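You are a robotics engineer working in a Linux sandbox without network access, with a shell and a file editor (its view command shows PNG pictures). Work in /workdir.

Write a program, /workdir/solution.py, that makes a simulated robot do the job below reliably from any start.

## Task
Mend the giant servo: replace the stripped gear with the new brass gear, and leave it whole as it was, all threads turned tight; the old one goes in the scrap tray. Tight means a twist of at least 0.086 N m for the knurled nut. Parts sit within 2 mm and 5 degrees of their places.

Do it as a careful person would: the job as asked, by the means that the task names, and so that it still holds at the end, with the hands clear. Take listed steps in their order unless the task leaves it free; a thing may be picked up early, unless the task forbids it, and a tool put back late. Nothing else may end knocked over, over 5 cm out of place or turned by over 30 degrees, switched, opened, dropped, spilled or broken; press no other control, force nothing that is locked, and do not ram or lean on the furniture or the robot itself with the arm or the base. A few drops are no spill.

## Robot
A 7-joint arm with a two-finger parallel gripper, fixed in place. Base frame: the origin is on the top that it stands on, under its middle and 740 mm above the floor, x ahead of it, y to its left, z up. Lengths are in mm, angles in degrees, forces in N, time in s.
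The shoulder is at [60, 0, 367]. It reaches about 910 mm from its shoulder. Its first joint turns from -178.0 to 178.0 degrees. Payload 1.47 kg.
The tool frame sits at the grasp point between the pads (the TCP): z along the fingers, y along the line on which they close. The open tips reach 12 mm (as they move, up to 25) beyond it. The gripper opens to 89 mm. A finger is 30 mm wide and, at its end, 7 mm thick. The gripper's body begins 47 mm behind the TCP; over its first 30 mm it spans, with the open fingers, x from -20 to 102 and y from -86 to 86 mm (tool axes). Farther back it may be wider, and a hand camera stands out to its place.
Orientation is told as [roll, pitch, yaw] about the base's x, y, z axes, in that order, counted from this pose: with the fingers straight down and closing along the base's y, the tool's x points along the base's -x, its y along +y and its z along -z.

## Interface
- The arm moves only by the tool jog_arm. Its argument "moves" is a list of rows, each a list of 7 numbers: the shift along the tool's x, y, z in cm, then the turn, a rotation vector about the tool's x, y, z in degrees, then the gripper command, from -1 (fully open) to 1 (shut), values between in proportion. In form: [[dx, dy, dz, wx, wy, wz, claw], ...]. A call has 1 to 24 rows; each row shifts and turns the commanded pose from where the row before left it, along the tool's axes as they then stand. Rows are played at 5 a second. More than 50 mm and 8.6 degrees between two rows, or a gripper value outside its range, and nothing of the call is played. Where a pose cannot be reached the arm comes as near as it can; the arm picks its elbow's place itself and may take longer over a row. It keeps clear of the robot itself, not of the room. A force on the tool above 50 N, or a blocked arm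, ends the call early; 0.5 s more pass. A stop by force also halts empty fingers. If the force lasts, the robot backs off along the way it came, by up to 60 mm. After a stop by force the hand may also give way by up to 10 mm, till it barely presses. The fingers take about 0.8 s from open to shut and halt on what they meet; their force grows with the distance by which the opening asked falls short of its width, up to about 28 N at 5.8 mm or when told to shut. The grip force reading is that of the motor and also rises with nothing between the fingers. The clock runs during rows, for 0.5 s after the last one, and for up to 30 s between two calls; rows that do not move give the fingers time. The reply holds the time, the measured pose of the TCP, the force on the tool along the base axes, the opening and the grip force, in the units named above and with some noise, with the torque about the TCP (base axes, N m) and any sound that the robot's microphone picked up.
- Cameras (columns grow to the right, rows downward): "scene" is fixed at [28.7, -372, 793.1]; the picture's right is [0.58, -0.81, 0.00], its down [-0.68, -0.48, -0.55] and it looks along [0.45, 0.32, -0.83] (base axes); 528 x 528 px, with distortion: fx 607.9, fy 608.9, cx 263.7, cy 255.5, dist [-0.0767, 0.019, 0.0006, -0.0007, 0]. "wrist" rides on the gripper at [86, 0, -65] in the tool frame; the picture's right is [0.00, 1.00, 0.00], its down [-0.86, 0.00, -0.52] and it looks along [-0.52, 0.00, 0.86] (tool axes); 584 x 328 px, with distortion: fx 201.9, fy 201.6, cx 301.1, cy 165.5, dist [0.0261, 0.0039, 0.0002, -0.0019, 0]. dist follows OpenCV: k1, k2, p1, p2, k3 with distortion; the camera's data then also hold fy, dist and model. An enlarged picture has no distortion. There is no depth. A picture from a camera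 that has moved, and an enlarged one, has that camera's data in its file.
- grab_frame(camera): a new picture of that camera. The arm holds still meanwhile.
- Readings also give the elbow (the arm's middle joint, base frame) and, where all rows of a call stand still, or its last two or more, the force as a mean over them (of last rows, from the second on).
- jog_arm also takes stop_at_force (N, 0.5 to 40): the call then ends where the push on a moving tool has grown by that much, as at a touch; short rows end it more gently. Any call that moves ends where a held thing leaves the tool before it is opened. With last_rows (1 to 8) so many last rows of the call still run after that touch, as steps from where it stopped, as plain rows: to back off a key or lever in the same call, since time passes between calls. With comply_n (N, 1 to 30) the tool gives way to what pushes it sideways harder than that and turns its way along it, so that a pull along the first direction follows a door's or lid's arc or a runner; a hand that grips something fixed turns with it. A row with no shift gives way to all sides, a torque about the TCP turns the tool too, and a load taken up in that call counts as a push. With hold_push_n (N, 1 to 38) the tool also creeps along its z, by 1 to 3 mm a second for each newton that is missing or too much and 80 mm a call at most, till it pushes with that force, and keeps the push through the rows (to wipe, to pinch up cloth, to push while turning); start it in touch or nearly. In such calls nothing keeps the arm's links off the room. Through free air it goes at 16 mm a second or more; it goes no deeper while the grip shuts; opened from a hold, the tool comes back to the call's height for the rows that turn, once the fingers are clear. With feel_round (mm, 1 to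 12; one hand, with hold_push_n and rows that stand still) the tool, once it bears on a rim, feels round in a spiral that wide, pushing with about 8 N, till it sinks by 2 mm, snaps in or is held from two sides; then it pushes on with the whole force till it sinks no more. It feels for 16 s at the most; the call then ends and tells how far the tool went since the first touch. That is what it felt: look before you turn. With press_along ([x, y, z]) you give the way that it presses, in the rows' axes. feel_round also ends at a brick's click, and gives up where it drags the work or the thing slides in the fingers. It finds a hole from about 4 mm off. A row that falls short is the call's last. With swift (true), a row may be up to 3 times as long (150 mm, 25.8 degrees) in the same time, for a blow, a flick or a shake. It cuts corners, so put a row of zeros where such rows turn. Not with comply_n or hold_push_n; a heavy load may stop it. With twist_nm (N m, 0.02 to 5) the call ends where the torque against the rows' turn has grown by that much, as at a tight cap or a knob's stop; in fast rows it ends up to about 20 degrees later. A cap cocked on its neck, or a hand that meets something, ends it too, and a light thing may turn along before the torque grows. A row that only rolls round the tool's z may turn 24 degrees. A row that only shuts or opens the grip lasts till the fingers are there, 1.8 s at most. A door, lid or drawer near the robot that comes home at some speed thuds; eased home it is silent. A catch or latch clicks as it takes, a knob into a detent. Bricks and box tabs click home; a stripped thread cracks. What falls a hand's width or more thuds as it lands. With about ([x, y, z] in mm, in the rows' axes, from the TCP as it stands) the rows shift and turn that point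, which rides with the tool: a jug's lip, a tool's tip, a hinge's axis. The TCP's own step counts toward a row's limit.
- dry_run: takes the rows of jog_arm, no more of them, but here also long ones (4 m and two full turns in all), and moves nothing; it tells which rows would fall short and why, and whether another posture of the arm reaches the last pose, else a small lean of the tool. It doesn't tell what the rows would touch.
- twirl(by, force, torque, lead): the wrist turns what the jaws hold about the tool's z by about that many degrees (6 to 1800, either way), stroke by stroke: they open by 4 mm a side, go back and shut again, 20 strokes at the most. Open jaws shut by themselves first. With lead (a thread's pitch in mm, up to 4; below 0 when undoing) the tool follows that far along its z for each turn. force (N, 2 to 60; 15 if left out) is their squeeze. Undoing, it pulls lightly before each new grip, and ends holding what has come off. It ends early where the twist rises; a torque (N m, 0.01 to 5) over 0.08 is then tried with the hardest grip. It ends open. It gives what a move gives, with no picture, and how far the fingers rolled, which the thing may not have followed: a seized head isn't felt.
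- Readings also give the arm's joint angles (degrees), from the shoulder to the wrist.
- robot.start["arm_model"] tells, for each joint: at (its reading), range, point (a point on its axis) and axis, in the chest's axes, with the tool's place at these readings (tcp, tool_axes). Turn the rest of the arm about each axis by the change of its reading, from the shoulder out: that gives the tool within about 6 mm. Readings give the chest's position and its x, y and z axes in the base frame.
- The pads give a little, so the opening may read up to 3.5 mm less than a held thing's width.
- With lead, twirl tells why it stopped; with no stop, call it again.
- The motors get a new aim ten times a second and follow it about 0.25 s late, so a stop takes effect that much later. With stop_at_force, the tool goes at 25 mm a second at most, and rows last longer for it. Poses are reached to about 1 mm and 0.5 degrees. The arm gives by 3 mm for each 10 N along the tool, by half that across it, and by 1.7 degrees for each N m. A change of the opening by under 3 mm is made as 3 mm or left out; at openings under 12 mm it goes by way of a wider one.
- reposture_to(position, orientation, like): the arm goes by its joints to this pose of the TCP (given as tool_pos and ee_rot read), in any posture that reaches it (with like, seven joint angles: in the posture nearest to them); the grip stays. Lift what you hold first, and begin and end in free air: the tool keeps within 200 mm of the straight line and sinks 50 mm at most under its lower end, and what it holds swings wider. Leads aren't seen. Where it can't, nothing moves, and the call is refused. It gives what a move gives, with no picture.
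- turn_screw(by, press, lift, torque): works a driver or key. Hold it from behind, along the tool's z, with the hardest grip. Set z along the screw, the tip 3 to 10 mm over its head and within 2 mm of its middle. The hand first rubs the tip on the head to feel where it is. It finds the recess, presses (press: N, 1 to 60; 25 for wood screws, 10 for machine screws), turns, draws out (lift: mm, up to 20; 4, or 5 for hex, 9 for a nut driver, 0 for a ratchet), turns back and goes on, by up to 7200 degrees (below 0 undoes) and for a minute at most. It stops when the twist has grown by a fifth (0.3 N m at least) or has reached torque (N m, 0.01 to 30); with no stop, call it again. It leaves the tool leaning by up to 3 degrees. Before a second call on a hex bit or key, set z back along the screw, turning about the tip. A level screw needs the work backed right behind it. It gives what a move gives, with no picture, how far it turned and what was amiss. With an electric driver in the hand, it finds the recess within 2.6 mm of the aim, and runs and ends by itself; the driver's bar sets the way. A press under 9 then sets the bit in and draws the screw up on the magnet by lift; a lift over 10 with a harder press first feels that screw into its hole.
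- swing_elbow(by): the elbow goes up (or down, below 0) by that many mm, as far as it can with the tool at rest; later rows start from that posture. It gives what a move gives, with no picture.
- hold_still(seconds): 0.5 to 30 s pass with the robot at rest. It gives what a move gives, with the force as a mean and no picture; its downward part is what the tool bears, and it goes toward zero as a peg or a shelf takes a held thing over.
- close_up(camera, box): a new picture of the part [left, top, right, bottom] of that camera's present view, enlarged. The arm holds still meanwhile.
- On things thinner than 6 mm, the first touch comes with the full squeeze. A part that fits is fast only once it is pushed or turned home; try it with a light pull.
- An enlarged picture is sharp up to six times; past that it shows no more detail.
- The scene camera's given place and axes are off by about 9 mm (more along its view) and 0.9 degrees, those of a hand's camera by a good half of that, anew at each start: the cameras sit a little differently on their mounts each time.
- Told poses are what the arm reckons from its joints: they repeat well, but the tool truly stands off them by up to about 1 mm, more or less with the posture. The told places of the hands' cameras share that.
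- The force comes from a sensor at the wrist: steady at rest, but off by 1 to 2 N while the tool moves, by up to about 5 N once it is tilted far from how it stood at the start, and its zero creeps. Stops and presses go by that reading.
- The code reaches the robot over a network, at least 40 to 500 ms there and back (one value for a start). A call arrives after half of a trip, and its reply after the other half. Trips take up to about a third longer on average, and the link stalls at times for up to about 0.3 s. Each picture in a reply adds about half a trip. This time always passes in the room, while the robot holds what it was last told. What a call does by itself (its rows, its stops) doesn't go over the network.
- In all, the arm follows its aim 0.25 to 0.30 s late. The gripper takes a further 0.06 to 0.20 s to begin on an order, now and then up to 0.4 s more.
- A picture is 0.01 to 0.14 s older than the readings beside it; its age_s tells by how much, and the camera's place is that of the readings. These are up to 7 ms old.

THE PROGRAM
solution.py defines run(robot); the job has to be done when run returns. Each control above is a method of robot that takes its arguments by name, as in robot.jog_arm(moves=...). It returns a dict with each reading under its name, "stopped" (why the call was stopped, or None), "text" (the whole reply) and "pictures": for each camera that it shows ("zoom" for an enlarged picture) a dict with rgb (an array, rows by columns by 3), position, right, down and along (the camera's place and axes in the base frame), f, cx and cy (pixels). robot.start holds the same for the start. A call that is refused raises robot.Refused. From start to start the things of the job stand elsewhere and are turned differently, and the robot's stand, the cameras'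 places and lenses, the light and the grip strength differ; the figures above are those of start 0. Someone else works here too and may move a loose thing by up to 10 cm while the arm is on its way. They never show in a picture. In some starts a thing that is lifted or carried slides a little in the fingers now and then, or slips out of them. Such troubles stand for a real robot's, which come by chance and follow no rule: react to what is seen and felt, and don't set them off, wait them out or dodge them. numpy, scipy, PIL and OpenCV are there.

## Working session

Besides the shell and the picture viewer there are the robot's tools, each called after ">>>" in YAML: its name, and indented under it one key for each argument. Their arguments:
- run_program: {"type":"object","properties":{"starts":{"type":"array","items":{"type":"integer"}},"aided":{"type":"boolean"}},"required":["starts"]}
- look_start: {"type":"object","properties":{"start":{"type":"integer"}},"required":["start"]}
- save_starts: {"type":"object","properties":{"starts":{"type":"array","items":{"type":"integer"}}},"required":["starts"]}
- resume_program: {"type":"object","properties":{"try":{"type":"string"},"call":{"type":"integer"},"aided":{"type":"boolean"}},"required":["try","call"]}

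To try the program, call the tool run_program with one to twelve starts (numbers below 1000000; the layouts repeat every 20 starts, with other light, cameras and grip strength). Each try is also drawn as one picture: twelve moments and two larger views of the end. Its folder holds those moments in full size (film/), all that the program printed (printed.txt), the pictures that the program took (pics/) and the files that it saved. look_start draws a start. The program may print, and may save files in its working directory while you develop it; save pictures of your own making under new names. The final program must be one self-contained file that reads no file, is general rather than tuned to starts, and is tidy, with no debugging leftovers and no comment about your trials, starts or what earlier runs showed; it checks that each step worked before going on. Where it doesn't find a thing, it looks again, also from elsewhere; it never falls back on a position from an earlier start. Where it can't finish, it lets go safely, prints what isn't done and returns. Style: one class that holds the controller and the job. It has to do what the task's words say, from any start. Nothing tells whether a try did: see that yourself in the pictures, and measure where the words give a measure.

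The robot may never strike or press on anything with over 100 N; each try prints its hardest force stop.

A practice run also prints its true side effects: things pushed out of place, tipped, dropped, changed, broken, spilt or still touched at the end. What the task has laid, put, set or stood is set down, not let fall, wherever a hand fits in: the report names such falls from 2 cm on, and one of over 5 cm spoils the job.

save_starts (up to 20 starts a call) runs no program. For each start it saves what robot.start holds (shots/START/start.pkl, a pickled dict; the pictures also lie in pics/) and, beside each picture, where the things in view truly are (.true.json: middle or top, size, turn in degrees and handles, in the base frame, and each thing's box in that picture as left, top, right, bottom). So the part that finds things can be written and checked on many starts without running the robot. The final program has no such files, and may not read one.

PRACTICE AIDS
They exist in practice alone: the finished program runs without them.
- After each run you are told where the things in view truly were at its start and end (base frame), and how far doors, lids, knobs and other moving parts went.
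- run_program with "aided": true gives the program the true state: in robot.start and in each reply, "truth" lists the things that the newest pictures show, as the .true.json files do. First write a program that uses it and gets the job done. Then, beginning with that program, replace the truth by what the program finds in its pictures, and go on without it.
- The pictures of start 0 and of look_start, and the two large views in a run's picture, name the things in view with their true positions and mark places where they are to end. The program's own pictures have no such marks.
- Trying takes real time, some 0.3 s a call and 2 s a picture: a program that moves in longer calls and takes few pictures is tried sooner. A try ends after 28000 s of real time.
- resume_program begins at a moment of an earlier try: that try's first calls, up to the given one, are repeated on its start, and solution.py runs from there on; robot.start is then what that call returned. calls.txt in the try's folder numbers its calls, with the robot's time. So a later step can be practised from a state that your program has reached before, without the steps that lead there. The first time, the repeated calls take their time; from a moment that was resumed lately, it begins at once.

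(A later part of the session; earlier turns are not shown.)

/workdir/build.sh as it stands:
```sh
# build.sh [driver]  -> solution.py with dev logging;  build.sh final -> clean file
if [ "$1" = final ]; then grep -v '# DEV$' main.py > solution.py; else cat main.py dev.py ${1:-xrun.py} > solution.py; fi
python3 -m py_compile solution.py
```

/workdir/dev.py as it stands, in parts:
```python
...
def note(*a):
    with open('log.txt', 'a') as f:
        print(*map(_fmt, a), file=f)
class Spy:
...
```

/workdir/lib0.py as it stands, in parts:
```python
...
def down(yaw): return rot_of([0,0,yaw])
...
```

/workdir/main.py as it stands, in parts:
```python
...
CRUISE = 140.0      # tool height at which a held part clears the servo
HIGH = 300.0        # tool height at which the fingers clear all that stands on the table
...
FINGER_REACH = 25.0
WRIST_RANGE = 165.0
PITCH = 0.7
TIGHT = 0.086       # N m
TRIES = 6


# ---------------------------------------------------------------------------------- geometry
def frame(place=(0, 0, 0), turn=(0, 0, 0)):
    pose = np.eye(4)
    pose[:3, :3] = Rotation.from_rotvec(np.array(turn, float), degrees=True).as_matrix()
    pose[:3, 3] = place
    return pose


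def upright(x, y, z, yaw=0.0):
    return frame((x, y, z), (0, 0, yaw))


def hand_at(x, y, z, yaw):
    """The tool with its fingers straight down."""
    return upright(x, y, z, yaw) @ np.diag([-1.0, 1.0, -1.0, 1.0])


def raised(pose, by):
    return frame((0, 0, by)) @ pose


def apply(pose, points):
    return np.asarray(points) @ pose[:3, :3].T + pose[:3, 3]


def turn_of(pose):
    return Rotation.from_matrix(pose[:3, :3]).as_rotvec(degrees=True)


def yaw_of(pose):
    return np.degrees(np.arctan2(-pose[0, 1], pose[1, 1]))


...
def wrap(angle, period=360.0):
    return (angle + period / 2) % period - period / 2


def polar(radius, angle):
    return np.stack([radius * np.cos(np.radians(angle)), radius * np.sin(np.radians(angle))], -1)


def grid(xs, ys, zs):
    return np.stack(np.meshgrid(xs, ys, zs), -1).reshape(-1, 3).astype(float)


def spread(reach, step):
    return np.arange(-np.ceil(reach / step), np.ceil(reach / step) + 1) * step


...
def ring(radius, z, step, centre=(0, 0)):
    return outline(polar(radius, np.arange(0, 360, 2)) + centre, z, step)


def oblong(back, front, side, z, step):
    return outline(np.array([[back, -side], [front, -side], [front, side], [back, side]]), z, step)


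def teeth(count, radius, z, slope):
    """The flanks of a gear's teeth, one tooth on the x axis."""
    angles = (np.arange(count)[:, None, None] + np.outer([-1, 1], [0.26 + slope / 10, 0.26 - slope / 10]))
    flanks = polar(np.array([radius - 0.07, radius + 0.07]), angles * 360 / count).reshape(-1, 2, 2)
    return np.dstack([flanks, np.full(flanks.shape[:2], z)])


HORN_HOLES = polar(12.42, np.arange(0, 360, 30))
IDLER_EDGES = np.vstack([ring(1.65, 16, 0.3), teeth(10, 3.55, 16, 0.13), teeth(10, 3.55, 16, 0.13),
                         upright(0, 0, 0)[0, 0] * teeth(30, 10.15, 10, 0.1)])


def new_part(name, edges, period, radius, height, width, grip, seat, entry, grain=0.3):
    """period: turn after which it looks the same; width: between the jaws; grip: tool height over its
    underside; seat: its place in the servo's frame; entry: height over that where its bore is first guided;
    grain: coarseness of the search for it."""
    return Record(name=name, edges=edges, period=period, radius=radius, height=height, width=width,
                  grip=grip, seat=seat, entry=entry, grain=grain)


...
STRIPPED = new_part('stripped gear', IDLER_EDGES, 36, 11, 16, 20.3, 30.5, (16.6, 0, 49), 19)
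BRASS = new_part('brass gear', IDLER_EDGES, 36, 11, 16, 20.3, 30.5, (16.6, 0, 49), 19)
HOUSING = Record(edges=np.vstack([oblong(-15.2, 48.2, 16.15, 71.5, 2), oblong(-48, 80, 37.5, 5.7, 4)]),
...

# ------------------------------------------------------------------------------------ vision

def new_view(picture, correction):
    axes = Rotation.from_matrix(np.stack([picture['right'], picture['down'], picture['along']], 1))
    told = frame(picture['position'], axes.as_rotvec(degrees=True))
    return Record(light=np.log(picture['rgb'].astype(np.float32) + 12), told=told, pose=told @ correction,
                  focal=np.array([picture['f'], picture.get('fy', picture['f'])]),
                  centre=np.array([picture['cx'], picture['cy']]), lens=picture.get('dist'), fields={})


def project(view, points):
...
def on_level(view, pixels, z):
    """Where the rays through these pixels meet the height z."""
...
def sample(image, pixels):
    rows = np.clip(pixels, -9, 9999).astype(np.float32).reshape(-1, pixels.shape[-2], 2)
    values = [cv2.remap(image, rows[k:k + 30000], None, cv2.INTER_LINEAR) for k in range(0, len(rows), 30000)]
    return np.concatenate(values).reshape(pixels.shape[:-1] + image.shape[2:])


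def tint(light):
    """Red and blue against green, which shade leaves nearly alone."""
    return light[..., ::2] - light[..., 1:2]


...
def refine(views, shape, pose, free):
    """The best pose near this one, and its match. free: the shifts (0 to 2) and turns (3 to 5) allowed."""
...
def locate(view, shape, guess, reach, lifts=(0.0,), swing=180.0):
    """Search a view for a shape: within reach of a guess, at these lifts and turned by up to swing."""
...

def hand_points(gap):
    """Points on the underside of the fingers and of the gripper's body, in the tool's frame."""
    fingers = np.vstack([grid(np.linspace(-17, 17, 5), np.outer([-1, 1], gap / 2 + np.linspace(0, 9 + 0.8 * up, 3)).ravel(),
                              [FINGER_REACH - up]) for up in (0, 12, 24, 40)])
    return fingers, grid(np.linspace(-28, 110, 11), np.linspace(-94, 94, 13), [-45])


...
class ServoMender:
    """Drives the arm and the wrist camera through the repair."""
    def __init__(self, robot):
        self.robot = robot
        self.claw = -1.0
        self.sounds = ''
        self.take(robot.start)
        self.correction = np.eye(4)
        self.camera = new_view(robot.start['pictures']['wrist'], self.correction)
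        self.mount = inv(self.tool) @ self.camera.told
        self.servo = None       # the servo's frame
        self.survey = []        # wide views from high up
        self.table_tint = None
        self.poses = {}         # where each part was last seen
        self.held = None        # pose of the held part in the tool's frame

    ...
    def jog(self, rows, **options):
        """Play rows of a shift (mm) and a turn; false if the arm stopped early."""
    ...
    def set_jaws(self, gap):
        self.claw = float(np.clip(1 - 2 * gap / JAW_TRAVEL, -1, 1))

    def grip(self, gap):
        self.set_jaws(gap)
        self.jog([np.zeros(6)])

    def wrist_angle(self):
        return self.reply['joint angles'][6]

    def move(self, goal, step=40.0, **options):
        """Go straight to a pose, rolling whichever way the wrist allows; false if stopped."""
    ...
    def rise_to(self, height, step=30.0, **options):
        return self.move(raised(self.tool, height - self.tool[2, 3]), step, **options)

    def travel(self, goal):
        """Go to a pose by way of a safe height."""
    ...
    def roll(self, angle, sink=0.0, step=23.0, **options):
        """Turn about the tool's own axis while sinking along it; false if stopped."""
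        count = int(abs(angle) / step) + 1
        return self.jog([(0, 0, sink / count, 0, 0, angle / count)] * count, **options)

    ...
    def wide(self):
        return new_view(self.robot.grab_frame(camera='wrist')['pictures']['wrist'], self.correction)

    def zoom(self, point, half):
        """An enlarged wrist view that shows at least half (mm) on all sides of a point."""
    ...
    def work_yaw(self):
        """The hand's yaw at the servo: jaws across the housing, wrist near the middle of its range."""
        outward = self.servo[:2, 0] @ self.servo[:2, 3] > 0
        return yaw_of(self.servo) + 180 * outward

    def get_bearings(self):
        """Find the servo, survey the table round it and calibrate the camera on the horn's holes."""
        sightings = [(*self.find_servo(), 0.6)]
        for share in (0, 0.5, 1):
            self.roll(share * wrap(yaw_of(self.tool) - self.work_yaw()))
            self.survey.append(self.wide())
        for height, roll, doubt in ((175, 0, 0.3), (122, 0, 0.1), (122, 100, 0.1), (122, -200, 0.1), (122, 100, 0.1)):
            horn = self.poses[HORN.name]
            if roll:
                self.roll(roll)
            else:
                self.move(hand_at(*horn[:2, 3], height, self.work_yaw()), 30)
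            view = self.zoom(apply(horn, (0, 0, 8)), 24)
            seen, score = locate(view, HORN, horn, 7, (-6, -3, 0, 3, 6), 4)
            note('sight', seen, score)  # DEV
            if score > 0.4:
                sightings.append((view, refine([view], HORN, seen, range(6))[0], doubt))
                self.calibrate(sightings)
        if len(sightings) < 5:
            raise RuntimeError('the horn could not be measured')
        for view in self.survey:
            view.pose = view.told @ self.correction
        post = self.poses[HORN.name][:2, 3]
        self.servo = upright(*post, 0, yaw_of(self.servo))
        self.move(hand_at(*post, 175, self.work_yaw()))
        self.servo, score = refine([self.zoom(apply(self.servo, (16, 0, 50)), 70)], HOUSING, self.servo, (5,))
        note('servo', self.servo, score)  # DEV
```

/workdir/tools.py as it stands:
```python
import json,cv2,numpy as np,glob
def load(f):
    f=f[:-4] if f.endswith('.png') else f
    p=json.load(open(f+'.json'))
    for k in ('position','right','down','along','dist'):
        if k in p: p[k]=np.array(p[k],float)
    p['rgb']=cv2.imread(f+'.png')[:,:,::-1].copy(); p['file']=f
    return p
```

View /workdir/my/a.png

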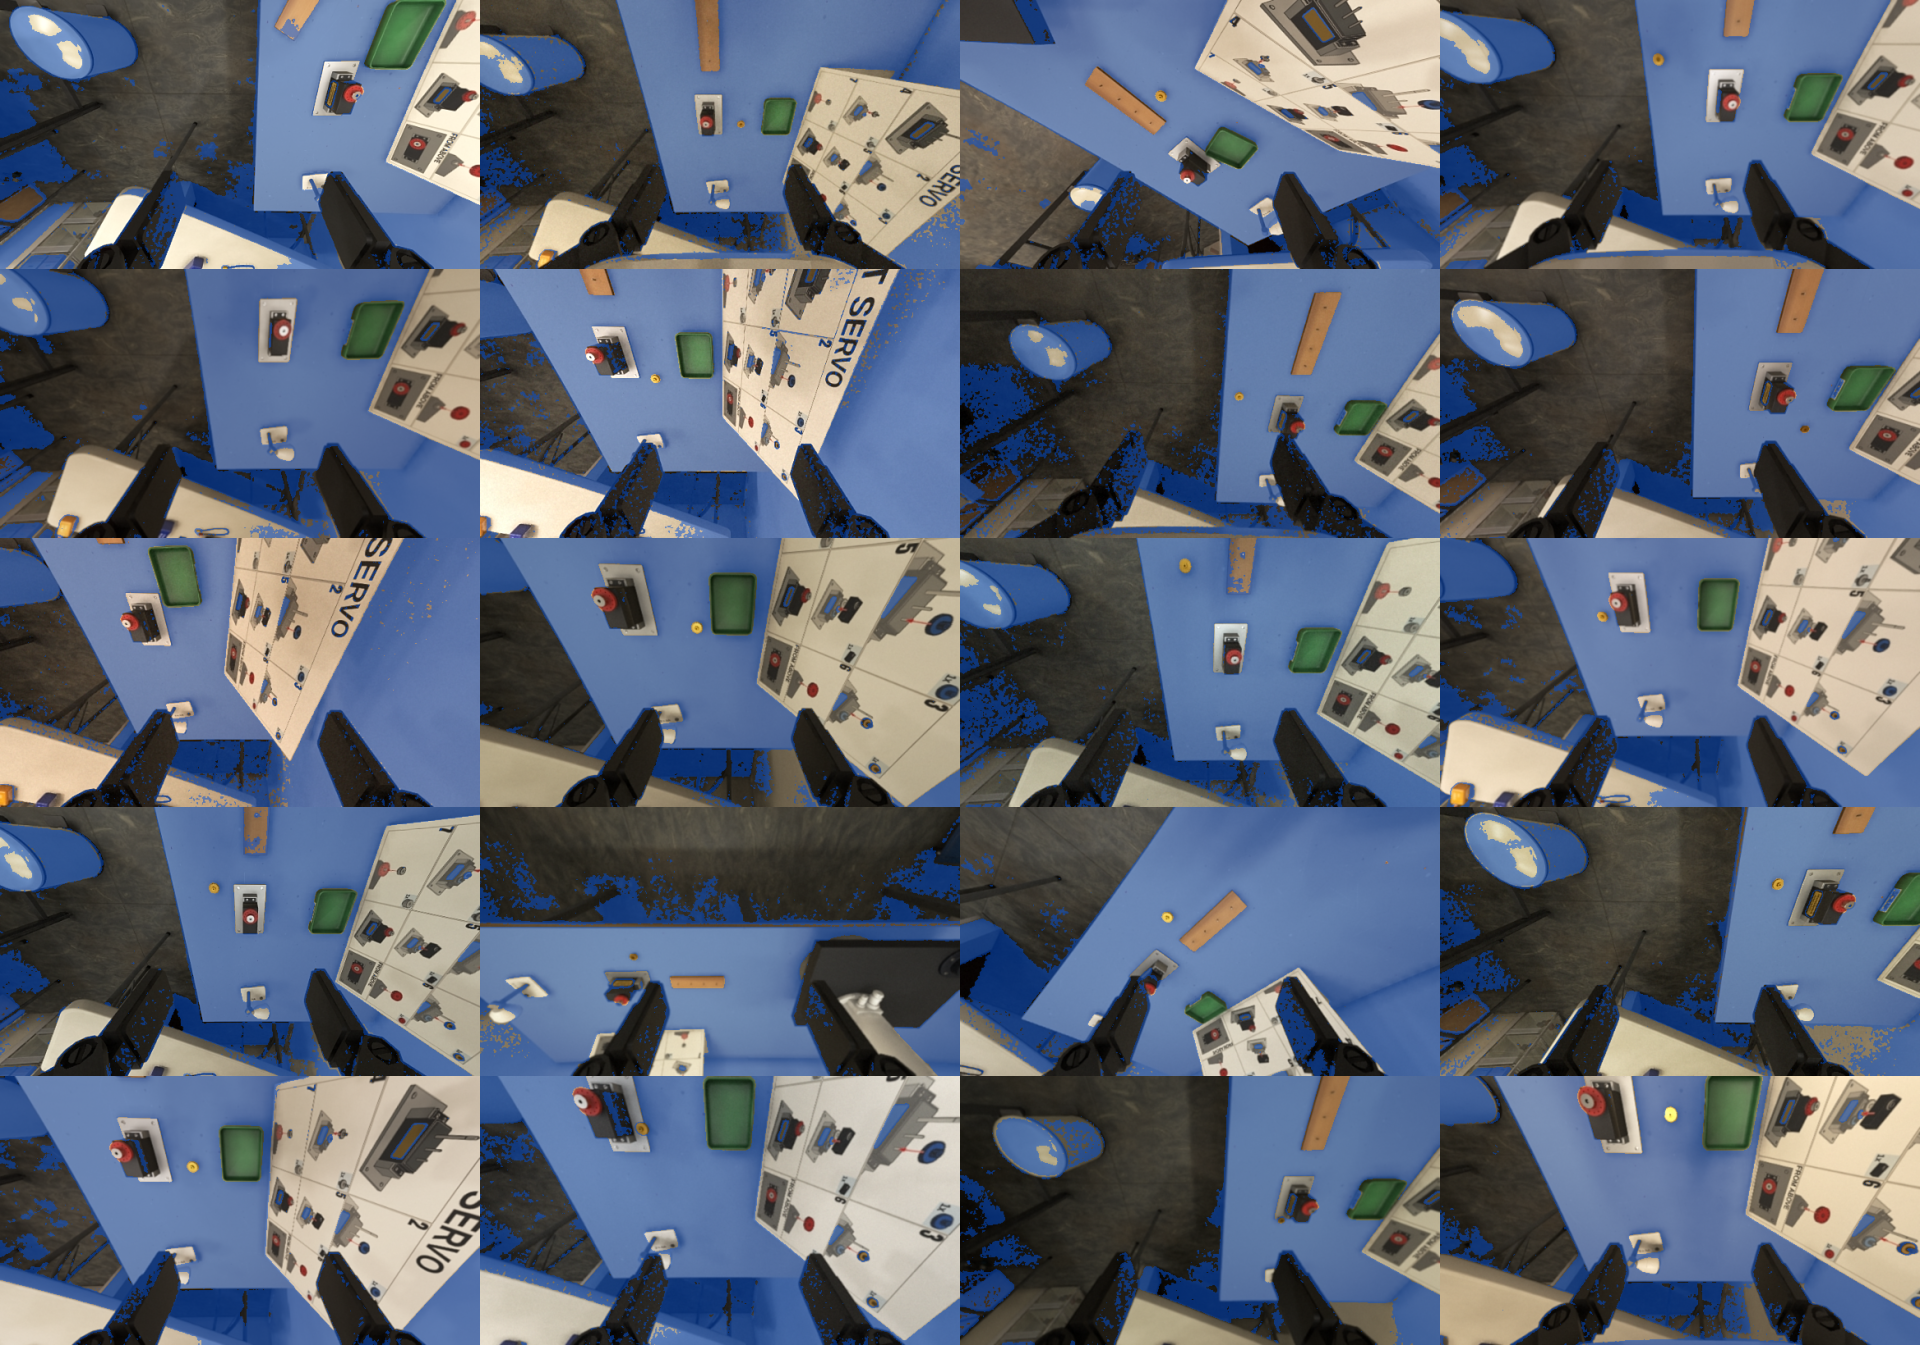

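```bash
cd /workdir; python3 - <<'E'
s=open('main.py').read()
s=s.replace("""IDLER_EDGES = np.vstack([ring(1.65, 16, 0.3), teeth(10, 3.55, 16, 0.13), teeth(10, 3.55, 16, 0.13),
                         upright(0, 0, 0)[0, 0] * teeth(30, 10.15, 10, 0.1)])
""","""IDLER_EDGES = np.vstack([ring(1.65, 16, 0.3), teeth(10, 3.55, 16, 0.13), teeth(30, 10.15, 10, 0.1)])
""")
a=s.index("def new_part("); b=s.index("# ------------------------------------------------------------------------------------ vision")
s=s[:a]+'''# period: the turn after which a part looks the same. width: its size between the jaws. grip: the tool's
# place in its frame. seat: its place in the servo's frame. entry: the height over the seat at which its bore
# begins to guide it. colour: its red and blue tint and its brightness against the table. grain: how
# coarsely it is searched for.
NUT = Record(name='knurled nut', edges=np.vstack([ring(7.6, 11, 0.8), ring(2.32, 11, 0.3)]),
             period=0, radius=8, height=11, width=15.3, grip=(0, 0, 27), seat=(0, 0, 82), entry=8,
             colour=(-0.1, 0.25, 0), grain=0.3)
HORN = Record(name='horn', edges=np.vstack([ring(15.87, 8, 1.5)] + [ring(0.77, 8, 0.8, at) for at in HORN_HOLES]),
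              period=30, radius=16, height=8, width=31.9, grip=(0, 0, 26.5), seat=(0, 0, 74), entry=16,
              colour=(0.8, 0.2, 0), grain=0.3)
COVER = Record(name='gear cover',
               edges=np.vstack([oblong(-15.2, 48.2, 16.15, 25.5, 2), ring(8.9, 27, 3), ring(4.55, 27, 2)]),
               period=360, radius=36, height=27, width=33.0, grip=(16.5, 0, 35), seat=(0, 0, 46), entry=22,
               colour=(-0.1, 0.25, -1.0), grain=0.7)
OUTPUT = Record(name='output gear',
                edges=np.vstack([ring(2.2, 31, 0.5), ring(3.35, 30.7, 0.7), teeth(34, 12.14, 16, 0.1)]),
                period=360 / 34, radius=13, height=31, width=24.1, grip=(0, 0, 34), seat=(0, 0, 49), entry=41,
                colour=(-0.1, 0.25, 0), grain=0.3)
STRIPPED = Record(name='stripped gear', edges=IDLER_EDGES,
                  period=36, radius=11, height=16, width=20.3, grip=(0, 0, 30.5), seat=(16.6, 0, 49), entry=19,
                  colour=(-0.07, 0.17, 0), grain=0.3)
BRASS = Record(**{**vars(STRIPPED), 'name': 'brass gear', 'colour': (0.05, -0.45, 0)})
PARTS = (NUT, HORN, COVER, OUTPUT, STRIPPED, BRASS)
HOUSING = Record(edges=np.vstack([oblong(-15.2, 48.2, 16.15, 71.5, 2), oblong(-48, 80, 37.5, 5.7, 4)]),
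                 period=360, radius=50, height=72, grain=1.0)
PLATE_BOX = ((-48, -37.5, -9), (80, 37.5, 6))
SERVO_BOXES = (PLATE_BOX, ((-36, -17, -9), (68, 17, 73)), ((-11, -11, -9), (11, 11, 94)))
TRAY = Record(size=(110, 85), level=14, floor=4, low=(-1.2, -0.4), high=(-0.25, 0.3))
BOARD = Record(size=(170, 50), level=7, floor=8, low=(0.085, -0.2), high=(0.35, 0.1))
THREAD_START = 4.2  # the loose nut rests this far over its seat


'''+s[b:]
s=s.replace("""        for share in (0, 0.5, 1):
            self.roll(share * wrap(yaw_of(self.tool) - self.work_yaw()))
            self.survey.append(self.wide())
""","""        self.survey.append(self.wide())
        for wrist in (np.sign(self.wrist_angle()) * 80, 0):
            self.roll(wrist - self.wrist_angle())
            self.survey.append(self.wide())
""")
s=s.replace("        self.table_tint = None\n","        self.table = None       # the table's colour\n        self.homes = {}         # where each part belongs\n        self.blocked = []       # hand poses that could not be reached\n")
s=s.replace("""def hand_points(gap):""","""def inside(pose, box, points, margin=0.0):
    local = apply(inv(pose), points)
    return ((local > np.subtract(box[0], margin)) & (local < np.add(box[1], margin))).all(-1)


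def disc(radius):
    return cv2.getStructuringElement(cv2.MORPH_ELLIPSE, (2 * int(radius) + 1,) * 2)


def hand_points(gap):""")
s+='''        self.homes = {part.name: self.servo @ frame(part.seat) for part in PARTS}
        self.homes[HORN.name] = self.poses[HORN.name]
        self.poses = {part.name: self.homes[part.name] for part in PARTS if part is not BRASS}
        around = apply(self.servo, np.c_[polar(np.repeat([70, 95, 120], 36), np.arange(108) * 10), np.zeros(108)])
        colours = np.vstack([sample(view.light, project(view, around)) for view in self.survey])
        self.table = np.median(colours[colours[:, 1] > np.percentile(colours[:, 1], 40)], 0)
        spots = sorted((spot for view in self.survey for spot in self.spots(view, BRASS)), key=lambda spot: -spot[0])
        note('table', self.table, 'brass spots', *[np.array([s, *p]) for s, p in spots[:6]])  # DEV
        if spots:
            self.poses[BRASS.name] = upright(*spots[0][1], 0)

    # ---------------------------------------------------------------------------- the table

    def against_table(self, view):
        """Each pixel's red and blue tint and brightness, less the table's."""
        light = cv2.GaussianBlur(view.light, (0, 0), 0.8) - self.table
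        return np.dstack([tint(light), light[..., 1]]).astype(np.float32)

    def bare(self, view):
        """1 where a view shows the bare table."""
        if 'bare' not in view.fields:
            colour = self.against_table(view)
            mask = (abs(colour[..., :2]) < (0.08, 0.11)).all(2) & (colour[..., 2] > -1.0)
            mask = cv2.morphologyEx(mask.astype(np.float32), cv2.MORPH_CLOSE, disc(1))
            view.fields['bare'] = cv2.morphologyEx(mask, cv2.MORPH_OPEN, disc(2))
        return view.fields['bare']

    def unseen(self, views, points):
        """The share of each row of points behind which none of the views shows the table."""
        return 1 - np.max([sample(self.bare(view), project(view, points)) for view in views], 0).mean(-1)

    def top_view(self, view, image, z):
        """An image of a view laid out on the height z, 1.5 mm to the pixel, and each pixel's place."""
        steps = spread(450, 1.5)
        places = (self.servo[:3, 3] + grid(steps, steps, [z])).reshape(len(steps), len(steps), 3)
        return sample(image, project(view, places)), places

    def find_oblong(self, view, thing):
        """The pose of the tray or the pin board, known by its colour and size; None if it is not in full view."""
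        colour, places = self.top_view(view, self.against_table(view), thing.level)
        mask = ((colour[..., :2] > thing.low) & (colour[..., :2] < thing.high)).all(2) & (colour[..., 2] > -1.5)
        mask = cv2.morphologyEx(mask.astype(np.uint8), cv2.MORPH_OPEN, disc(2))
        for contour in cv2.findContours(mask, cv2.RETR_EXTERNAL, cv2.CHAIN_APPROX_SIMPLE)[0]:
            centre, size, yaw = cv2.minAreaRect(places[contour[:, 0, 1], contour[:, 0, 0], :2].astype(np.float32))
            if max(abs(np.sort(size)[::-1] - thing.size)) < 16:
                return upright(*centre, thing.floor, yaw + 90 * (size[0] < size[1]))
        return None

    def spots(self, view, part):
        """Patches of a part's colour and size in a wide view, as (likeness, place)."""
        colour, places = self.top_view(view, self.against_table(view), 0.7 * part.height)
        like = np.minimum(colour @ np.float32(part.colour) / norm(part.colour) ** 2, 1.2).astype(np.float32)
        like = cv2.morphologyEx(like, cv2.MORPH_TOPHAT, disc(part.width * 0.75))
        like = cv2.GaussianBlur(cv2.morphologyEx(like, cv2.MORPH_OPEN, disc(part.width / 7)), (0, 0), part.width / 8)
        peaks = (like == cv2.dilate(like, disc(12))) & (like > 0.2)
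        around = np.c_[polar(part.radius + 25, np.arange(0, 360, 15)), np.zeros(24)]
        others = [pose[:2, 3] for name, pose in self.poses.items() if name != part.name and pose[2, 3] < 20]
        found = []
        for place, likeness in zip(places[peaks], like[peaks]):
            if any(norm(place[:2] - other) < 14 for other in others) or inside(self.servo, SERVO_BOXES[1], place):
                continue
            if self.unseen(self.survey + [view], place + [0, 0, 100] + around) < 0.7:
                found.append((likeness * (1.4 - self.unseen([view], place + around)), place[:2]))
        return sorted(found, key=lambda spot: -spot[0])

    def crowding(self, part, places, yaw, views, pins=None):
        """How ill the hand fits, open for a part, at each of these places; 0 where all is known to be free."""
        fingers, body = (apply(hand_at(0, 0, 0, yaw), points) + places[:, None] for points in hand_points(part.width + 12))
        points = np.concatenate([fingers, body], 1)
        boxes = [(self.servo, box) for box in SERVO_BOXES]
        for other in PARTS:
            if other is not part and other.name in self.poses and self.poses[other.name][2, 3] < 20:
                half = np.array([other.radius, other.width / 2, 0])
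                boxes.append((self.poses[other.name] @ frame((*other.grip[:2], 0)), (-half, half + [0, 0, other.height])))
        if pins is not None:
            boxes += [(pins @ frame((x, 0, 0)), ((-4, -4, 0), (4, 4, 9))) for x in (-60, -20, 20, 60)]
        hits = sum(inside(pose, box, points, 1.0).sum(1) for pose, box in boxes)
        return np.sqrt(hits) + 2 * self.unseen(views, fingers) + 3 * self.unseen(self.survey + views, body)

    def look_over(self, x, y, ahead=0.0):
        """Bring the hand over a place, or ahead of it so that the camera is, with room for the gripper."""
        yaws = yaw_of(self.tool) + np.array([0, 45, -45, 90, -90, 135, -135, 180])
        hands = [hand_at(x, y, CRUISE, yaw) @ frame((-ahead, 0, 0)) for yaw in yaws]
        costs = [self.unseen(self.survey, apply(hand, hand_points(0)[1])) + 0.02 * k for k, hand in enumerate(hands)]
        self.travel(hands[np.argmin(costs)])

    # -------------------------------------------------------------------------------- parts

    def guesses(self, part):
        """Where a part was last seen; then what wide views from several places suggest."""
        if part.name in self.poses:
            yield self.poses[part.name]
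        last = self.poses.pop(part.name, self.servo)[:2, 3]
        tried = []
        for x, y, turn in ((*last, 0), (*self.servo[:2, 3], 90), (*self.servo[:2, 3], -90), (*self.servo[:2, 3], 180)):
            self.rise_to(HIGH)
            self.move(hand_at(x, y, HIGH, self.work_yaw() + turn) @ frame((-40, 0, 0)))
            spots = self.spots(self.wide(), part)
            spots.sort(key=lambda spot: -spot[0] / (1 + (norm(spot[1] - last) / 180) ** 2))
            note('spots', *[np.array([s, *p]) for s, p in spots[:6]])  # DEV
            for _, place in spots[:3]:
                if all(norm(place - other) > 10 for other in tried):
                    tried.append(place)
                    yield upright(*place, 0) @ frame(np.multiply(part.grip, [-1, -1, 0]))

    def on_servo(self, part, pose):
        return norm(pose[:2, 3] - self.homes[part.name][:2, 3]) < 5 and pose[2, 3] > part.seat[2] - 3

    def see_on_servo(self, part):
        """The pose of a part on its pin or post, seen from where the hand is; None if it is not there."""
        home = self.homes[part.name]
        view = self.zoom(apply(home, (*part.grip[:2], 0.7 * part.height)), part.radius + 7)
        pose, score = locate(view, part, home, 0.6, np.arange(-1, 6, 0.4), min(3, part.period) if part is COVER else 180)
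        note('on servo', part.name, pose, score, 'rel', inv(home) @ pose)  # DEV
        return pose if score > SURE else None

    def find(self, part):
        """The pose of a part, with the hand left over it."""
        for guess in self.guesses(part):
            middle = apply(guess, (*part.grip[:2], 0))
            if self.on_servo(part, guess):
                self.travel(hand_at(*middle[:2], max(CRUISE - 12, middle[2] + part.height + 35), self.work_yaw()))
                pose = self.see_on_servo(part)
                if pose is not None:
                    return pose
                continue
            self.look_over(*middle[:2])
            view = self.zoom(middle + [0, 0, part.height / 2], part.radius + 14)
            pose, score = locate(view, part, upright(*guess[:2, 3], 0, yaw_of(guess)), 36 if part is COVER else 13, (0, 7))
            note('find', part.name, pose, score)  # DEV
            if score > SURE:
                self.overhead = view
                return pose
        raise RuntimeError(f'the {part.name} was not found')

    def plan_grasp(self, part, pose):
        """For a part on the table: its pose on what it stands on, and the hand's yaw with the most room."""
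        view = self.wide()
        board, tray = self.find_oblong(view, BOARD), self.find_oblong(view, TRAY)
        level = 6 * inside(self.servo, PLATE_BOX, (*pose[:2, 3], 0))
        for stand, thing in ((board, BOARD), (tray, TRAY)):
            if stand is not None and (abs(apply(inv(stand), pose[:3, 3])[:2]) < np.divide(thing.size, 2)).all():
                level = thing.floor
        pose = upright(*on_level(self.overhead, project(self.overhead, apply(pose, (0, 0, part.height))),
                                 level + part.height)[:2], level, yaw_of(pose))
        outline_points = apply(pose, np.vstack([ring(part.width / 2 + 2, z, 3)[:, 0] for z in (0, part.height)]))
        cv2.fillConvexPoly(self.bare(view), cv2.convexHull(project(view, outline_points).astype(np.int32)), 1.0)
        matched = yaw_of(pose) + self.work_yaw() - yaw_of(self.homes[part.name])
        place = apply(pose, [part.grip])

        def cost(yaw):
            return (self.crowding(part, place, yaw, [view], board)[0] + abs(wrap(yaw - yaw_of(self.tool))) / 900
                    + abs(wrap(yaw - matched, part.period or 1)) / 300
                    + sum(norm(at - place[0]) < 6 and abs(wrap(yaw - turn, 180)) < 25 for at, turn in self.blocked))

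        yaw = min(matched + np.arange(0, 360, 180 if part is COVER else 6), key=cost)
        note('plan', pose, 'board', board, 'tray', tray, 'yaw', wrap(yaw), 'cost', cost(yaw))  # DEV
        return pose, yaw

    def holds(self, part):
        return abs(self.reply['finger_gap'] - part.width) < 3

    def pick(self, part):
        """Find a part, grip it and lift it; false if that failed and has to be tried again."""
        note('=== pick', part.name)  # DEV
        self.set_jaws(part.width + 12)
        pose, yaw = self.find(part), self.work_yaw()
        fitted = self.on_servo(part, pose)
        if fitted:
            pose = upright(*self.homes[part.name][:2, 3], max(part.seat[2], pose[2, 3] - 1), yaw_of(pose))
        else:
            pose, yaw = self.plan_grasp(part, pose)
            self.poses[part.name] = pose
            x, y, _ = apply(pose, part.grip)
            self.travel(hand_at(x, y, pose[2, 3] + part.height + 38, yaw))
            view = self.zoom(np.array([x, y, pose[2, 3] + 0.7 * part.height]), part.radius + 7)
            pose, score = locate(view, part, pose, 4, swing=6)
            note('near', pose, score, 'both', *refine([view, self.overhead], part, pose, (0, 1, 2, 5)))  # DEV
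            if score < SURE:
                return False
        self.poses[part.name] = pose
        goal = hand_at(*apply(pose, part.grip), yaw)
        reached = self.move(raised(goal, 6), 5, stop_at_force=4) and self.move(goal, 3, stop_at_force=4)
        if reached:
            self.grip(0)
        if not (reached and self.holds(part)):
            self.blocked.append((goal[:3, 3], yaw))
            self.grip(part.width + 12)
            self.rise_to(CRUISE)
            return False
        self.held = inv(self.tool) @ pose
        self.held[1, 3] = 0
        if fitted and part is NUT:
            self.unscrew(pose[2, 3] - part.seat[2])
        self.rise_to(self.tool[2, 3] + (part.entry + 3 if fitted else 12), 6)
        self.rise_to(CRUISE)
        return self.inspect(part)

    def lost(self, part):
        """Whether the part has left the fingers; if so it is looked for from where that was noticed."""
        if self.holds(part):
            return False
        note('LOST', part.name)  # DEV
        self.held = None
        return True

    def inspect(self, part):
        """Measure how the part sits in the fingers; false if it is not there."""
        if self.lost(part):
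            return False
        view = self.zoom(apply(self.tool @ self.held, (*part.grip[:2], 0.7 * part.height)), part.radius + 8)
        tool = view.told @ inv(self.mount)
        pose, score = locate(view, part, tool @ self.held, 6, swing=4 if part is COVER else 180)
        full, best = refine([view], part, pose, range(6))  # DEV
        note('in hand', part.name, 'was', self.held[:3, 3], 'now', (inv(tool) @ pose)[:3, 3], 'yaw', yaw_of(pose) - yaw_of(tool @ self.held), score, 'full', (inv(tool) @ full)[:3, 3], turn_of(inv(tool) @ full @ inv(inv(tool) @ pose)), best)  # DEV
        if score > SURE:
            self.held = inv(tool) @ pose
        return True

    def set_down(self, part, hand, level):
        """Lower the held part until it stands on this level, and let go."""
        self.travel(raised(hand, level + 10 - (hand @ self.held)[2, 3]))
        if not self.holds(part):
            return not self.lost(part)
        self.rise_to(self.tool[2, 3] - 18, 1.6, stop_at_force=2.5)
        if self.lost(part):
            return False
        pose = self.tool @ self.held
        note('set down', pose)  # DEV
        self.poses[part.name] = upright(*pose[:2, 3], level, yaw_of(pose))
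        self.let_go(part)
        self.rise_to(CRUISE)
        return True

    def let_go(self, part):
        self.grip(part.width + 12)
        self.held = None

    def free_spot(self, part, views):
        """The best hand pose for laying a part down, as far as these views show, and what speaks against it."""
        places = apply(self.servo, grid(spread(180, 12) + 16, spread(180, 12), [part.grip[2]]))
        patch = np.c_[polar(np.repeat(np.linspace(0, part.radius + 22, 5), 24), np.arange(120) * 15), np.zeros(120)]
        ground = places[:, None] * [1, 1, 0]
        faults = 20 * self.unseen(views, ground + patch)
        for other in PARTS:
            if other is not part and other.name in self.poses and self.poses[other.name][2, 3] < 20:
                middle = apply(self.poses[other.name], other.grip)
                faults += norm((places - middle)[:, :2], axis=1) < part.radius + other.radius + 32
        liking = (norm((places - self.servo[:3, 3])[:, :2], axis=1) + norm((places - self.tool[:3, 3])[:, :2], axis=1)) / 800
        liking += self.unseen(self.survey, ground + patch * 70 / (part.radius + 22))
        options = []
        for turn in (0, 90, -90):
            yaw = self.work_yaw() + turn
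            fault = faults + self.crowding(part, places, yaw, views)
            best = np.argmin(fault + liking)
            options.append((fault[best] + liking[best] + abs(turn) / 400, fault[best], hand_at(*places[best, :2], CRUISE, yaw)))
        _, fault, hand = min(options, key=lambda option: option[0])
        note('spot', hand, fault)  # DEV
        return hand, fault

    def park(self, part):
        """Lay the held part on a free patch of the table, which is looked at first."""
        hand, _ = self.free_spot(part, self.survey)
        for _ in range(3):
            self.travel(hand @ frame((-40, 0, 0)))
            if self.lost(part):
                return False
            hand, fault = self.free_spot(part, [self.wide()])
            if fault < 0.5:
                break
        return self.set_down(part, hand, 0)

    def find_tray(self):
        """The tray's pose, seen from right over it."""
        views = [self.wide()] + self.survey[::-1]
        for turn in (0, 90, -90, 180, None):
            for tray in (self.find_oblong(view, TRAY) for view in views):
                if tray is not None:
                    self.look_over(*tray[:2, 3], 40)
                    view = self.wide()
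                    seen = self.find_oblong(view, TRAY)
                    note('tray', tray, seen)  # DEV
                    if seen is not None:
                        return seen, view
                    break
            if turn is not None:
                self.rise_to(HIGH)
                self.move(hand_at(*self.servo[:2, 3], HIGH, self.work_yaw() + turn))
                views = [self.wide()]
        raise RuntimeError('the scrap tray was not found')

    def scrap(self, part):
        """Set the held part down in the tray and see that it lies there."""
        tray, view = self.find_tray()
        if self.lost(part):
            return False
        place = np.array([[*tray[:2, 3], TRAY.floor + part.grip[2]]])
        yaw = min(yaw_of(self.tool) + np.arange(0, 360, 15), key=lambda yaw: (
            self.crowding(part, place, yaw, [view])[0] + abs(wrap(yaw - yaw_of(self.tool))) / 900))
        return self.set_down(part, hand_at(*tray[:2, 3], CRUISE, yaw), TRAY.floor) and self.in_tray(part)

    def in_tray(self, part):
        tray, _ = self.find_tray()
        view = self.zoom(tray[:3, 3], 55)
        pose, score = locate(view, part, self.poses[part.name], 10)
        note('in tray', pose, score)  # DEV
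        return score > SURE and (abs(apply(inv(tray), pose[:3, 3])[:2]) < np.divide(TRAY.size, 2)).all()

    # ------------------------------------------------------------------------------ fitting

    def fitting_pose(self, part):
        """The tool pose that puts the held part in its place, with the hand as near its usual yaw as may be."""
        home = self.homes[part.name]
        spare = wrap(self.work_yaw() - yaw_of(home @ inv(self.held)))
        turn = part.period * round(spare / part.period) if 0 < part.period < 360 else spare * (part.period == 0)
        return home @ upright(0, 0, THREAD_START * (part is NUT), turn) @ inv(self.held)

    def lower_onto(self, part):
        """Lower the held part onto its pin or post, feeling for it where it catches; true once it is down."""
        goal = self.fitting_pose(part)
        entry = part.entry - THREAD_START * (part is NUT)
        if self.move(raised(goal, entry + 4), 5, stop_at_force=4):
            self.move(raised(goal, entry + 1), 1.6, stop_at_force=4)
        note('aim', (self.tool - goal)[:3, 3], 'yaw', yaw_of(self.tool) - yaw_of(goal))  # DEV
        for attempt in range(4):
            self.rise_to(goal[2, 3] - 2, 1.8, stop_at_force=5 if attempt else 3)
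            left = self.tool[2, 3] - goal[2, 3]
            note('down', (self.tool - goal)[:3, 3])  # DEV
            if left < (3.6 if part is COVER else 1.2) or not self.holds(part):
                return self.holds(part)
            if left > entry + 3:
                break
            self.jog([np.zeros(6)] * 8, hold_push_n=5, feel_round=2 + attempt)
        return False

    def fit(self, part):
        """Put the held part in its place on the servo, and see that it sits there."""
        for _ in range(3):
            self.travel(raised(self.fitting_pose(part), 98 - part.seat[2] - THREAD_START * (part is NUT)))
            if not self.inspect(part):
                return False
            self.poses[part.name] = self.homes[part.name]
            if self.lower_onto(part):
                break
            if self.lost(part):
                return False
            self.rise_to(self.tool[2, 3] + 20, 6)
        else:
            self.park(part)
            return False
        if part is NUT and not self.tighten():
            return False
        self.let_go(part)
        self.rise_to(max(CRUISE - 12, part.seat[2] + part.height + 35))
        pose = self.see_on_servo(part)
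        if part is COVER and pose is not None and pose[2, 3] < part.seat[2] + 4.5:
            return self.press_cover()
        return pose is not None and pose[2, 3] < part.seat[2] + 1.5

    def press_cover(self):
        """Press the cover with the shut fingertips until it snaps home."""
        self.set_jaws(0)
        for along, force in ((24, 22), (30, 30), (24, 36)):
            if 'snap' in self.sounds:
                break
            above = hand_at(*apply(self.servo, (along, 0, 72 + FINGER_REACH + 6)), self.work_yaw())
            self.move(raised(above, 22))
            self.move(above, 5, stop_at_force=4)
            self.rise_to(above[2, 3] - 18, 1.2, stop_at_force=force)
            self.rise_to(CRUISE - 12)
        pose = self.see_on_servo(COVER)
        return 'snap' in self.sounds and pose is not None and pose[2, 3] < COVER.seat[2] + 1.5

    # ------------------------------------------------------------------------------ the nut

    def regrip(self, wrist):
        """Take the nut anew with the wrist at this angle."""
        self.grip(NUT.width + 9)
        self.roll(wrist - self.wrist_angle())
        self.grip(0)

    def comes_free(self):
        """Whether a light pull lifts the nut; if not, the hand goes back down."""
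        height = self.tool[2, 3]
        if self.rise_to(height + 6, 1.2, stop_at_force=4):
            return True
        self.rise_to(height)
        return False

    def unscrew(self, lift):
        """Undo the gripped nut, which stands so far over its seat, until it is off its thread."""
        for _ in range(14):
            if lift > THREAD_START - 0.8 and self.comes_free():
                return
            if self.wrist_angle() < -60:
                self.regrip(STROKE)
            turn = self.wrist_angle() + STROKE
            self.roll(-turn, -PITCH * turn / 360)
            lift += PITCH * turn / 360
        raise RuntimeError('the nut did not come off')

    def twist(self, readings=3):
        """The mean torque that the hand puts on the nut."""
        values = []
        for _ in range(readings):
            self.jog([np.zeros(6)])
            values.append(self.reply['wrist_torque'][2])
        return np.mean(values)

    def tighten(self):
        """Screw the gripped nut down and pull it tight; true once the twist has been measured."""
        lowest = NUT.seat[2] + NUT.grip[2]
        for _ in range(14):
            turn = STROKE - self.wrist_angle()
            sink = np.clip(self.tool[2, 3] - lowest, 0, PITCH * turn / 360)
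            if not self.roll(turn, sink, 20, twist_nm=0.07):
                self.grip(NUT.width + 9)
                self.roll(-70 - self.wrist_angle())
                idle = self.twist()
                self.grip(0)
                peak = 0.0
                for _ in range(12):
                    self.roll(11, step=6)
                    peak = max(peak, self.twist() - idle)
                note('twist', peak, idle)  # DEV
                if peak > TIGHT:
                    return True
            self.regrip(-STROKE)
        self.let_go(NUT)
        return False

    # ------------------------------------------------------------------------------ the job

    def shift(self, part, deliver):
        """Pick a part up and deliver it, beginning anew whenever a check fails."""
        for _ in range(TRIES):
            self.sounds = ''
            if self.pick(part) and deliver(part):
                return
        raise RuntimeError(f'the {part.name} could not be brought to its place')

    def mend(self):
        self.get_bearings()
        for part in (NUT, HORN, COVER, OUTPUT):
            self.shift(part, self.park)
        self.shift(STRIPPED, self.scrap)
        for part in (BRASS, OUTPUT, COVER, HORN, NUT):
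            self.shift(part, self.fit)
        self.rise_to(CRUISE + 60)
'''
s=s.replace("WRIST_RANGE = 165.0\n","STROKE = 150.0      # the wrist turns the nut between plus and minus this angle\n").replace("TRIES = 6\n","TRIES = 6\nSURE = 0.36         # share of a part's edges that must be seen\n")
s=s.replace("""        self.poses[part.name] = pose
        goal = hand_at(*apply(pose, part.grip), yaw)""","""        self.poses[part.name] = pose
        if fitted and part in (OUTPUT, STRIPPED):
            self.homes[part.name] = upright(*self.homes[part.name][:3, 3], yaw_of(pose))
            self.homes[BRASS.name] = self.homes[STRIPPED.name]
        goal = hand_at(*apply(pose, part.grip), yaw)""").replace("part in (OUTPUT, STRIPPED)","(part is OUTPUT or part is STRIPPED)")
open('main.py','w').write(s)
E
cat > xrun.py <<'E'

def run(robot):
    spy = Spy(robot); m = ServoMender(spy)
    try:
        m.mend(); print('done')
    except RuntimeError as e:
        note('GAVE UP', e); print('gave up', e)
E
cat > t5.py <<'E'
# offline check of table logic on run 018
import builtins; builtins.note=lambda *a:print(*[np.round(x,1) if isinstance(x,np.ndarray) and x.shape!=(4,4) else (np.round(x[:3,3],1),round(yaw_of(x))) if isinstance(x,np.ndarray) else x for x in a])
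from main import *
from tools import load
import glob,time
np.set_printoptions(suppress=True,precision=2)
for s,fix,sv in ((0,[-2.41,0.73,5.37,-0.09,-0.39,-0.06],(413.8,-53,0,0)),(2,[-0.35,0.02,2.8,-0.2,0.07,-0.51],(399.3,397.4,0,45.5)),(16,[-1.36,-0.7,6.65,0.39,0.25,0.14],(413.6,-202.7,0,0)),(17,[-4.71,-3.12,2.5,0.03,0.22,-0.36],(363.6,-152.5,0,0))):
    m=ServoMender.__new__(ServoMender); m.correction=frame(fix[:3],fix[3:]); m.servo=upright(*sv)
    vs=[new_view(load(f),m.correction) for f in sorted(glob.glob(f'runs/018_start{s}/pics/*wrist.png'))[-4:]]; m.survey=vs[:3]
    around = apply(m.servo, np.c_[polar(np.repeat([70, 95, 120], 36), np.arange(108) * 10), np.zeros(108)])
    colours = np.vstack([sample(view.light, project(view, around)) for view in m.survey])
    m.table = np.median(colours[colours[:, 1] > np.percentile(colours[:, 1], 40)], 0); m.poses={}; m.tool=hand_at(*sv[:2],140,180+sv[3])
    print('==',s,m.table); t=time.time()
    for v in vs:
        note('brass',*[np.array([a*10,*p]) for a,p in m.spots(v,BRASS)[:3]],'tray',m.find_oblong(v,TRAY),'board',m.find_oblong(v,BOARD))
    print(time.time()-t); m.poses['brass gear']=upright(*m.spots(vs[3],BRASS)[0][1],0)
    for p in PARTS[:4]:
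        h,f=m.free_spot(p,m.survey); m.poses[p.name]=upright(*h[:2,3],0,yaw_of(h)+180)@frame((-p.grip[0],0,0)); print('   rel',apply(inv(m.servo),h[:3,3]))
    print(time.time()-t)
E
python3 t5.py
```

```text
== 0 [5.45 5.32 5.  ]
brass [  2.5 773.8 -14. ] [  2.1 307.3  80.5] [  1.8 274.3  49. ] tray (array([325.6,  39.7,   4. ]), 178) board None
brass [   9.   245.8 -122. ] [  3.6 125.8 292. ] [  3.1 770.8 -18.5] tray (array([324.6,  40.9,   4. ]), 178) board (array([ 243.1, -141. ,    8. ]), 150)
brass [   7.5  244.3 -123.5] [  2.5  98.8 260.5] [  2.4 272.8  79. ] tray (array([324.1,  41. ,   4. ]), 178) board (array([ 243.1, -139.7,    8. ]), 151)
brass [   9.7  244.3 -122. ] [  2.1 281.8  89.5] [   1.9  212.8 -144.5] tray None board (array([ 241.2, -141.9,    8. ]), 150)
0.8114931583404541
spot (array([513.8,   7. , 140. ]), 180) 0.005244791507720947
   rel [100.  60. 140.]
spot (array([ 537.8, -101. ,  140. ]), 180) 0.04204005002975464
   rel [124. -48. 140.]
spot (array([597.8,  -5. , 140. ]), 180) 0.1420796513557434
   rel [184.  48. 140.]
spot (array([ 525.8, -173. ,  140. ]), -90) 0.05506986379623413
   rel [ 112. -120.  140.]
2.761995792388916
== 2 [5.42 5.24 4.91]
brass [  2.7 379.8 556.4] tray (array([368. , 503.6,   4. ]), 62) board None
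brass [ 13.9 235.8 343.4] tray (array([367.2, 503. ,   4. ]), 62) board (array([256.4, 268.8,   8. ]), 45)
brass [ 15.9 235.8 343.4] [  2.1 333.3 526.4] [  2.1 321.3 503.9] tray (array([365.4, 502.8,   4. ]), 62) board (array([256.8, 269.2,   8. ]), 45)
brass [ 11.8 237.3 344.9] [  2.6 223.8 217.4] tray None board (array([254.6, 268.4,   8. ]), 45)
0.803117036819458
spot (array([503.5, 452.1, 140. ]), -135) 0.020978987216949463
   rel [112. -36. 140.]
spot (array([469.1, 502.7, 140. ]), -135) 0.07069170475006104
   rel [124.  24. 140.]
spot (array([395., 239., 140.]), -44) 0.005797863006591797
   rel [-116. -108.  140.]
spot (array([554.5, 435.5, 140. ]), -44) 0.0789991021156311
   rel [136. -84. 140.]
2.746164560317993
== 16 [5.37 5.23 4.93]
brass [  16.2  457.1 -114.2] [  2.3 467.6 -43.7] tray (array([433.9,  -1. ,   4. ]), 180) board None
brass [  16.   457.1 -114.2] [  2.5 469.1 -43.7] tray (array([433.9,  -0.2,   4. ]), 180) board None
brass [  16.   457.1 -114.2] [  2.6 863.6 220.3] [  2.3 470.6 -43.7] tray (array([433.9,  -0.2,   4. ]), 180) board None
brass [  17.   458.6 -111.2] [  2.4 478.1 -42.2] [  2.3 373.1 -15.2] tray (array([427.1,   1.3,   4. ]), 180) board None
0.8093898296356201
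spot (array([ 513.6, -118.7,  140. ]), 180) 0.0
   rel [100.  84. 140.]
spot (array([ 525.6, -262.7,  140. ]), 180) 0.09303086996078491
   rel [112. -60. 140.]
spot (array([ 561.6, -178.7,  140. ]), 180) 0.31271857023239136
   rel [148.  24. 140.]
spot (array([561.6, -94.7, 140. ]), 180) 0.20819216966629028
   rel [148. 108. 140.]
2.827254295349121
== 17 [5.35 5.25 5.01]
brass [  10.5  402.6 -118. ] [  2.9 752.1 297.5] [  2.8 735.6 273.5] tray (array([380.9,  49.2,   4. ]), 180) board None
brass [  10.   402.6 -113.5] [  2.5 335.1   6.5] [  2.2 420.6   8. ] tray (array([381.6,  50. ,   4. ]), 180) board None
brass [  10.1  402.6 -113.5] [  2.1 419.1   8. ] [   1.6  182.1 -131.5] tray (array([381.6,  49.2,   4. ]), 0) board None
brass [  11.1  401.1 -119.5] [  3.3 425.1   8. ] [  2.1 339.6   8. ] tray (array([374.1,  50. ,   4. ]), 180) board (array([ 171.6, -142.8,    8. ]), 180)
0.8554139137268066
spot (array([463.6, -80.5, 140. ]), 180) 0.0
   rel [100.  72. 140.]
spot (array([ 475.6, -212.5,  140. ]), 180) 0.07721668481826782
   rel [112. -60. 140.]
spot (array([199.6, -44.5, 140. ]), 180) 0.12782049179077148
   rel [-164.  108.  140.]
spot (array([ 487.6, -128.5,  140. ]), 180) 0.17143785953521729
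   rel [124.  24. 140.]
2.830965518951416
```

```bash
cd /workdir; bash build.sh; cat > lg.sh <<'E'
# lg.sh run_start [grep -v pattern]
grep -v 'T leaflet\|T small\|T pin\|T motor' runs/$1/log.txt | sed -e 's/\([0-9]\)00 /\1 /g' -e 's/stopped in row/row/' -e 's/the force on the tool changed by as much as was asked.*/FORCE/' -e "s/'stop_at_force'/saf/" | cut -c1-${2:-230}
E
```

```text
(no output)
```

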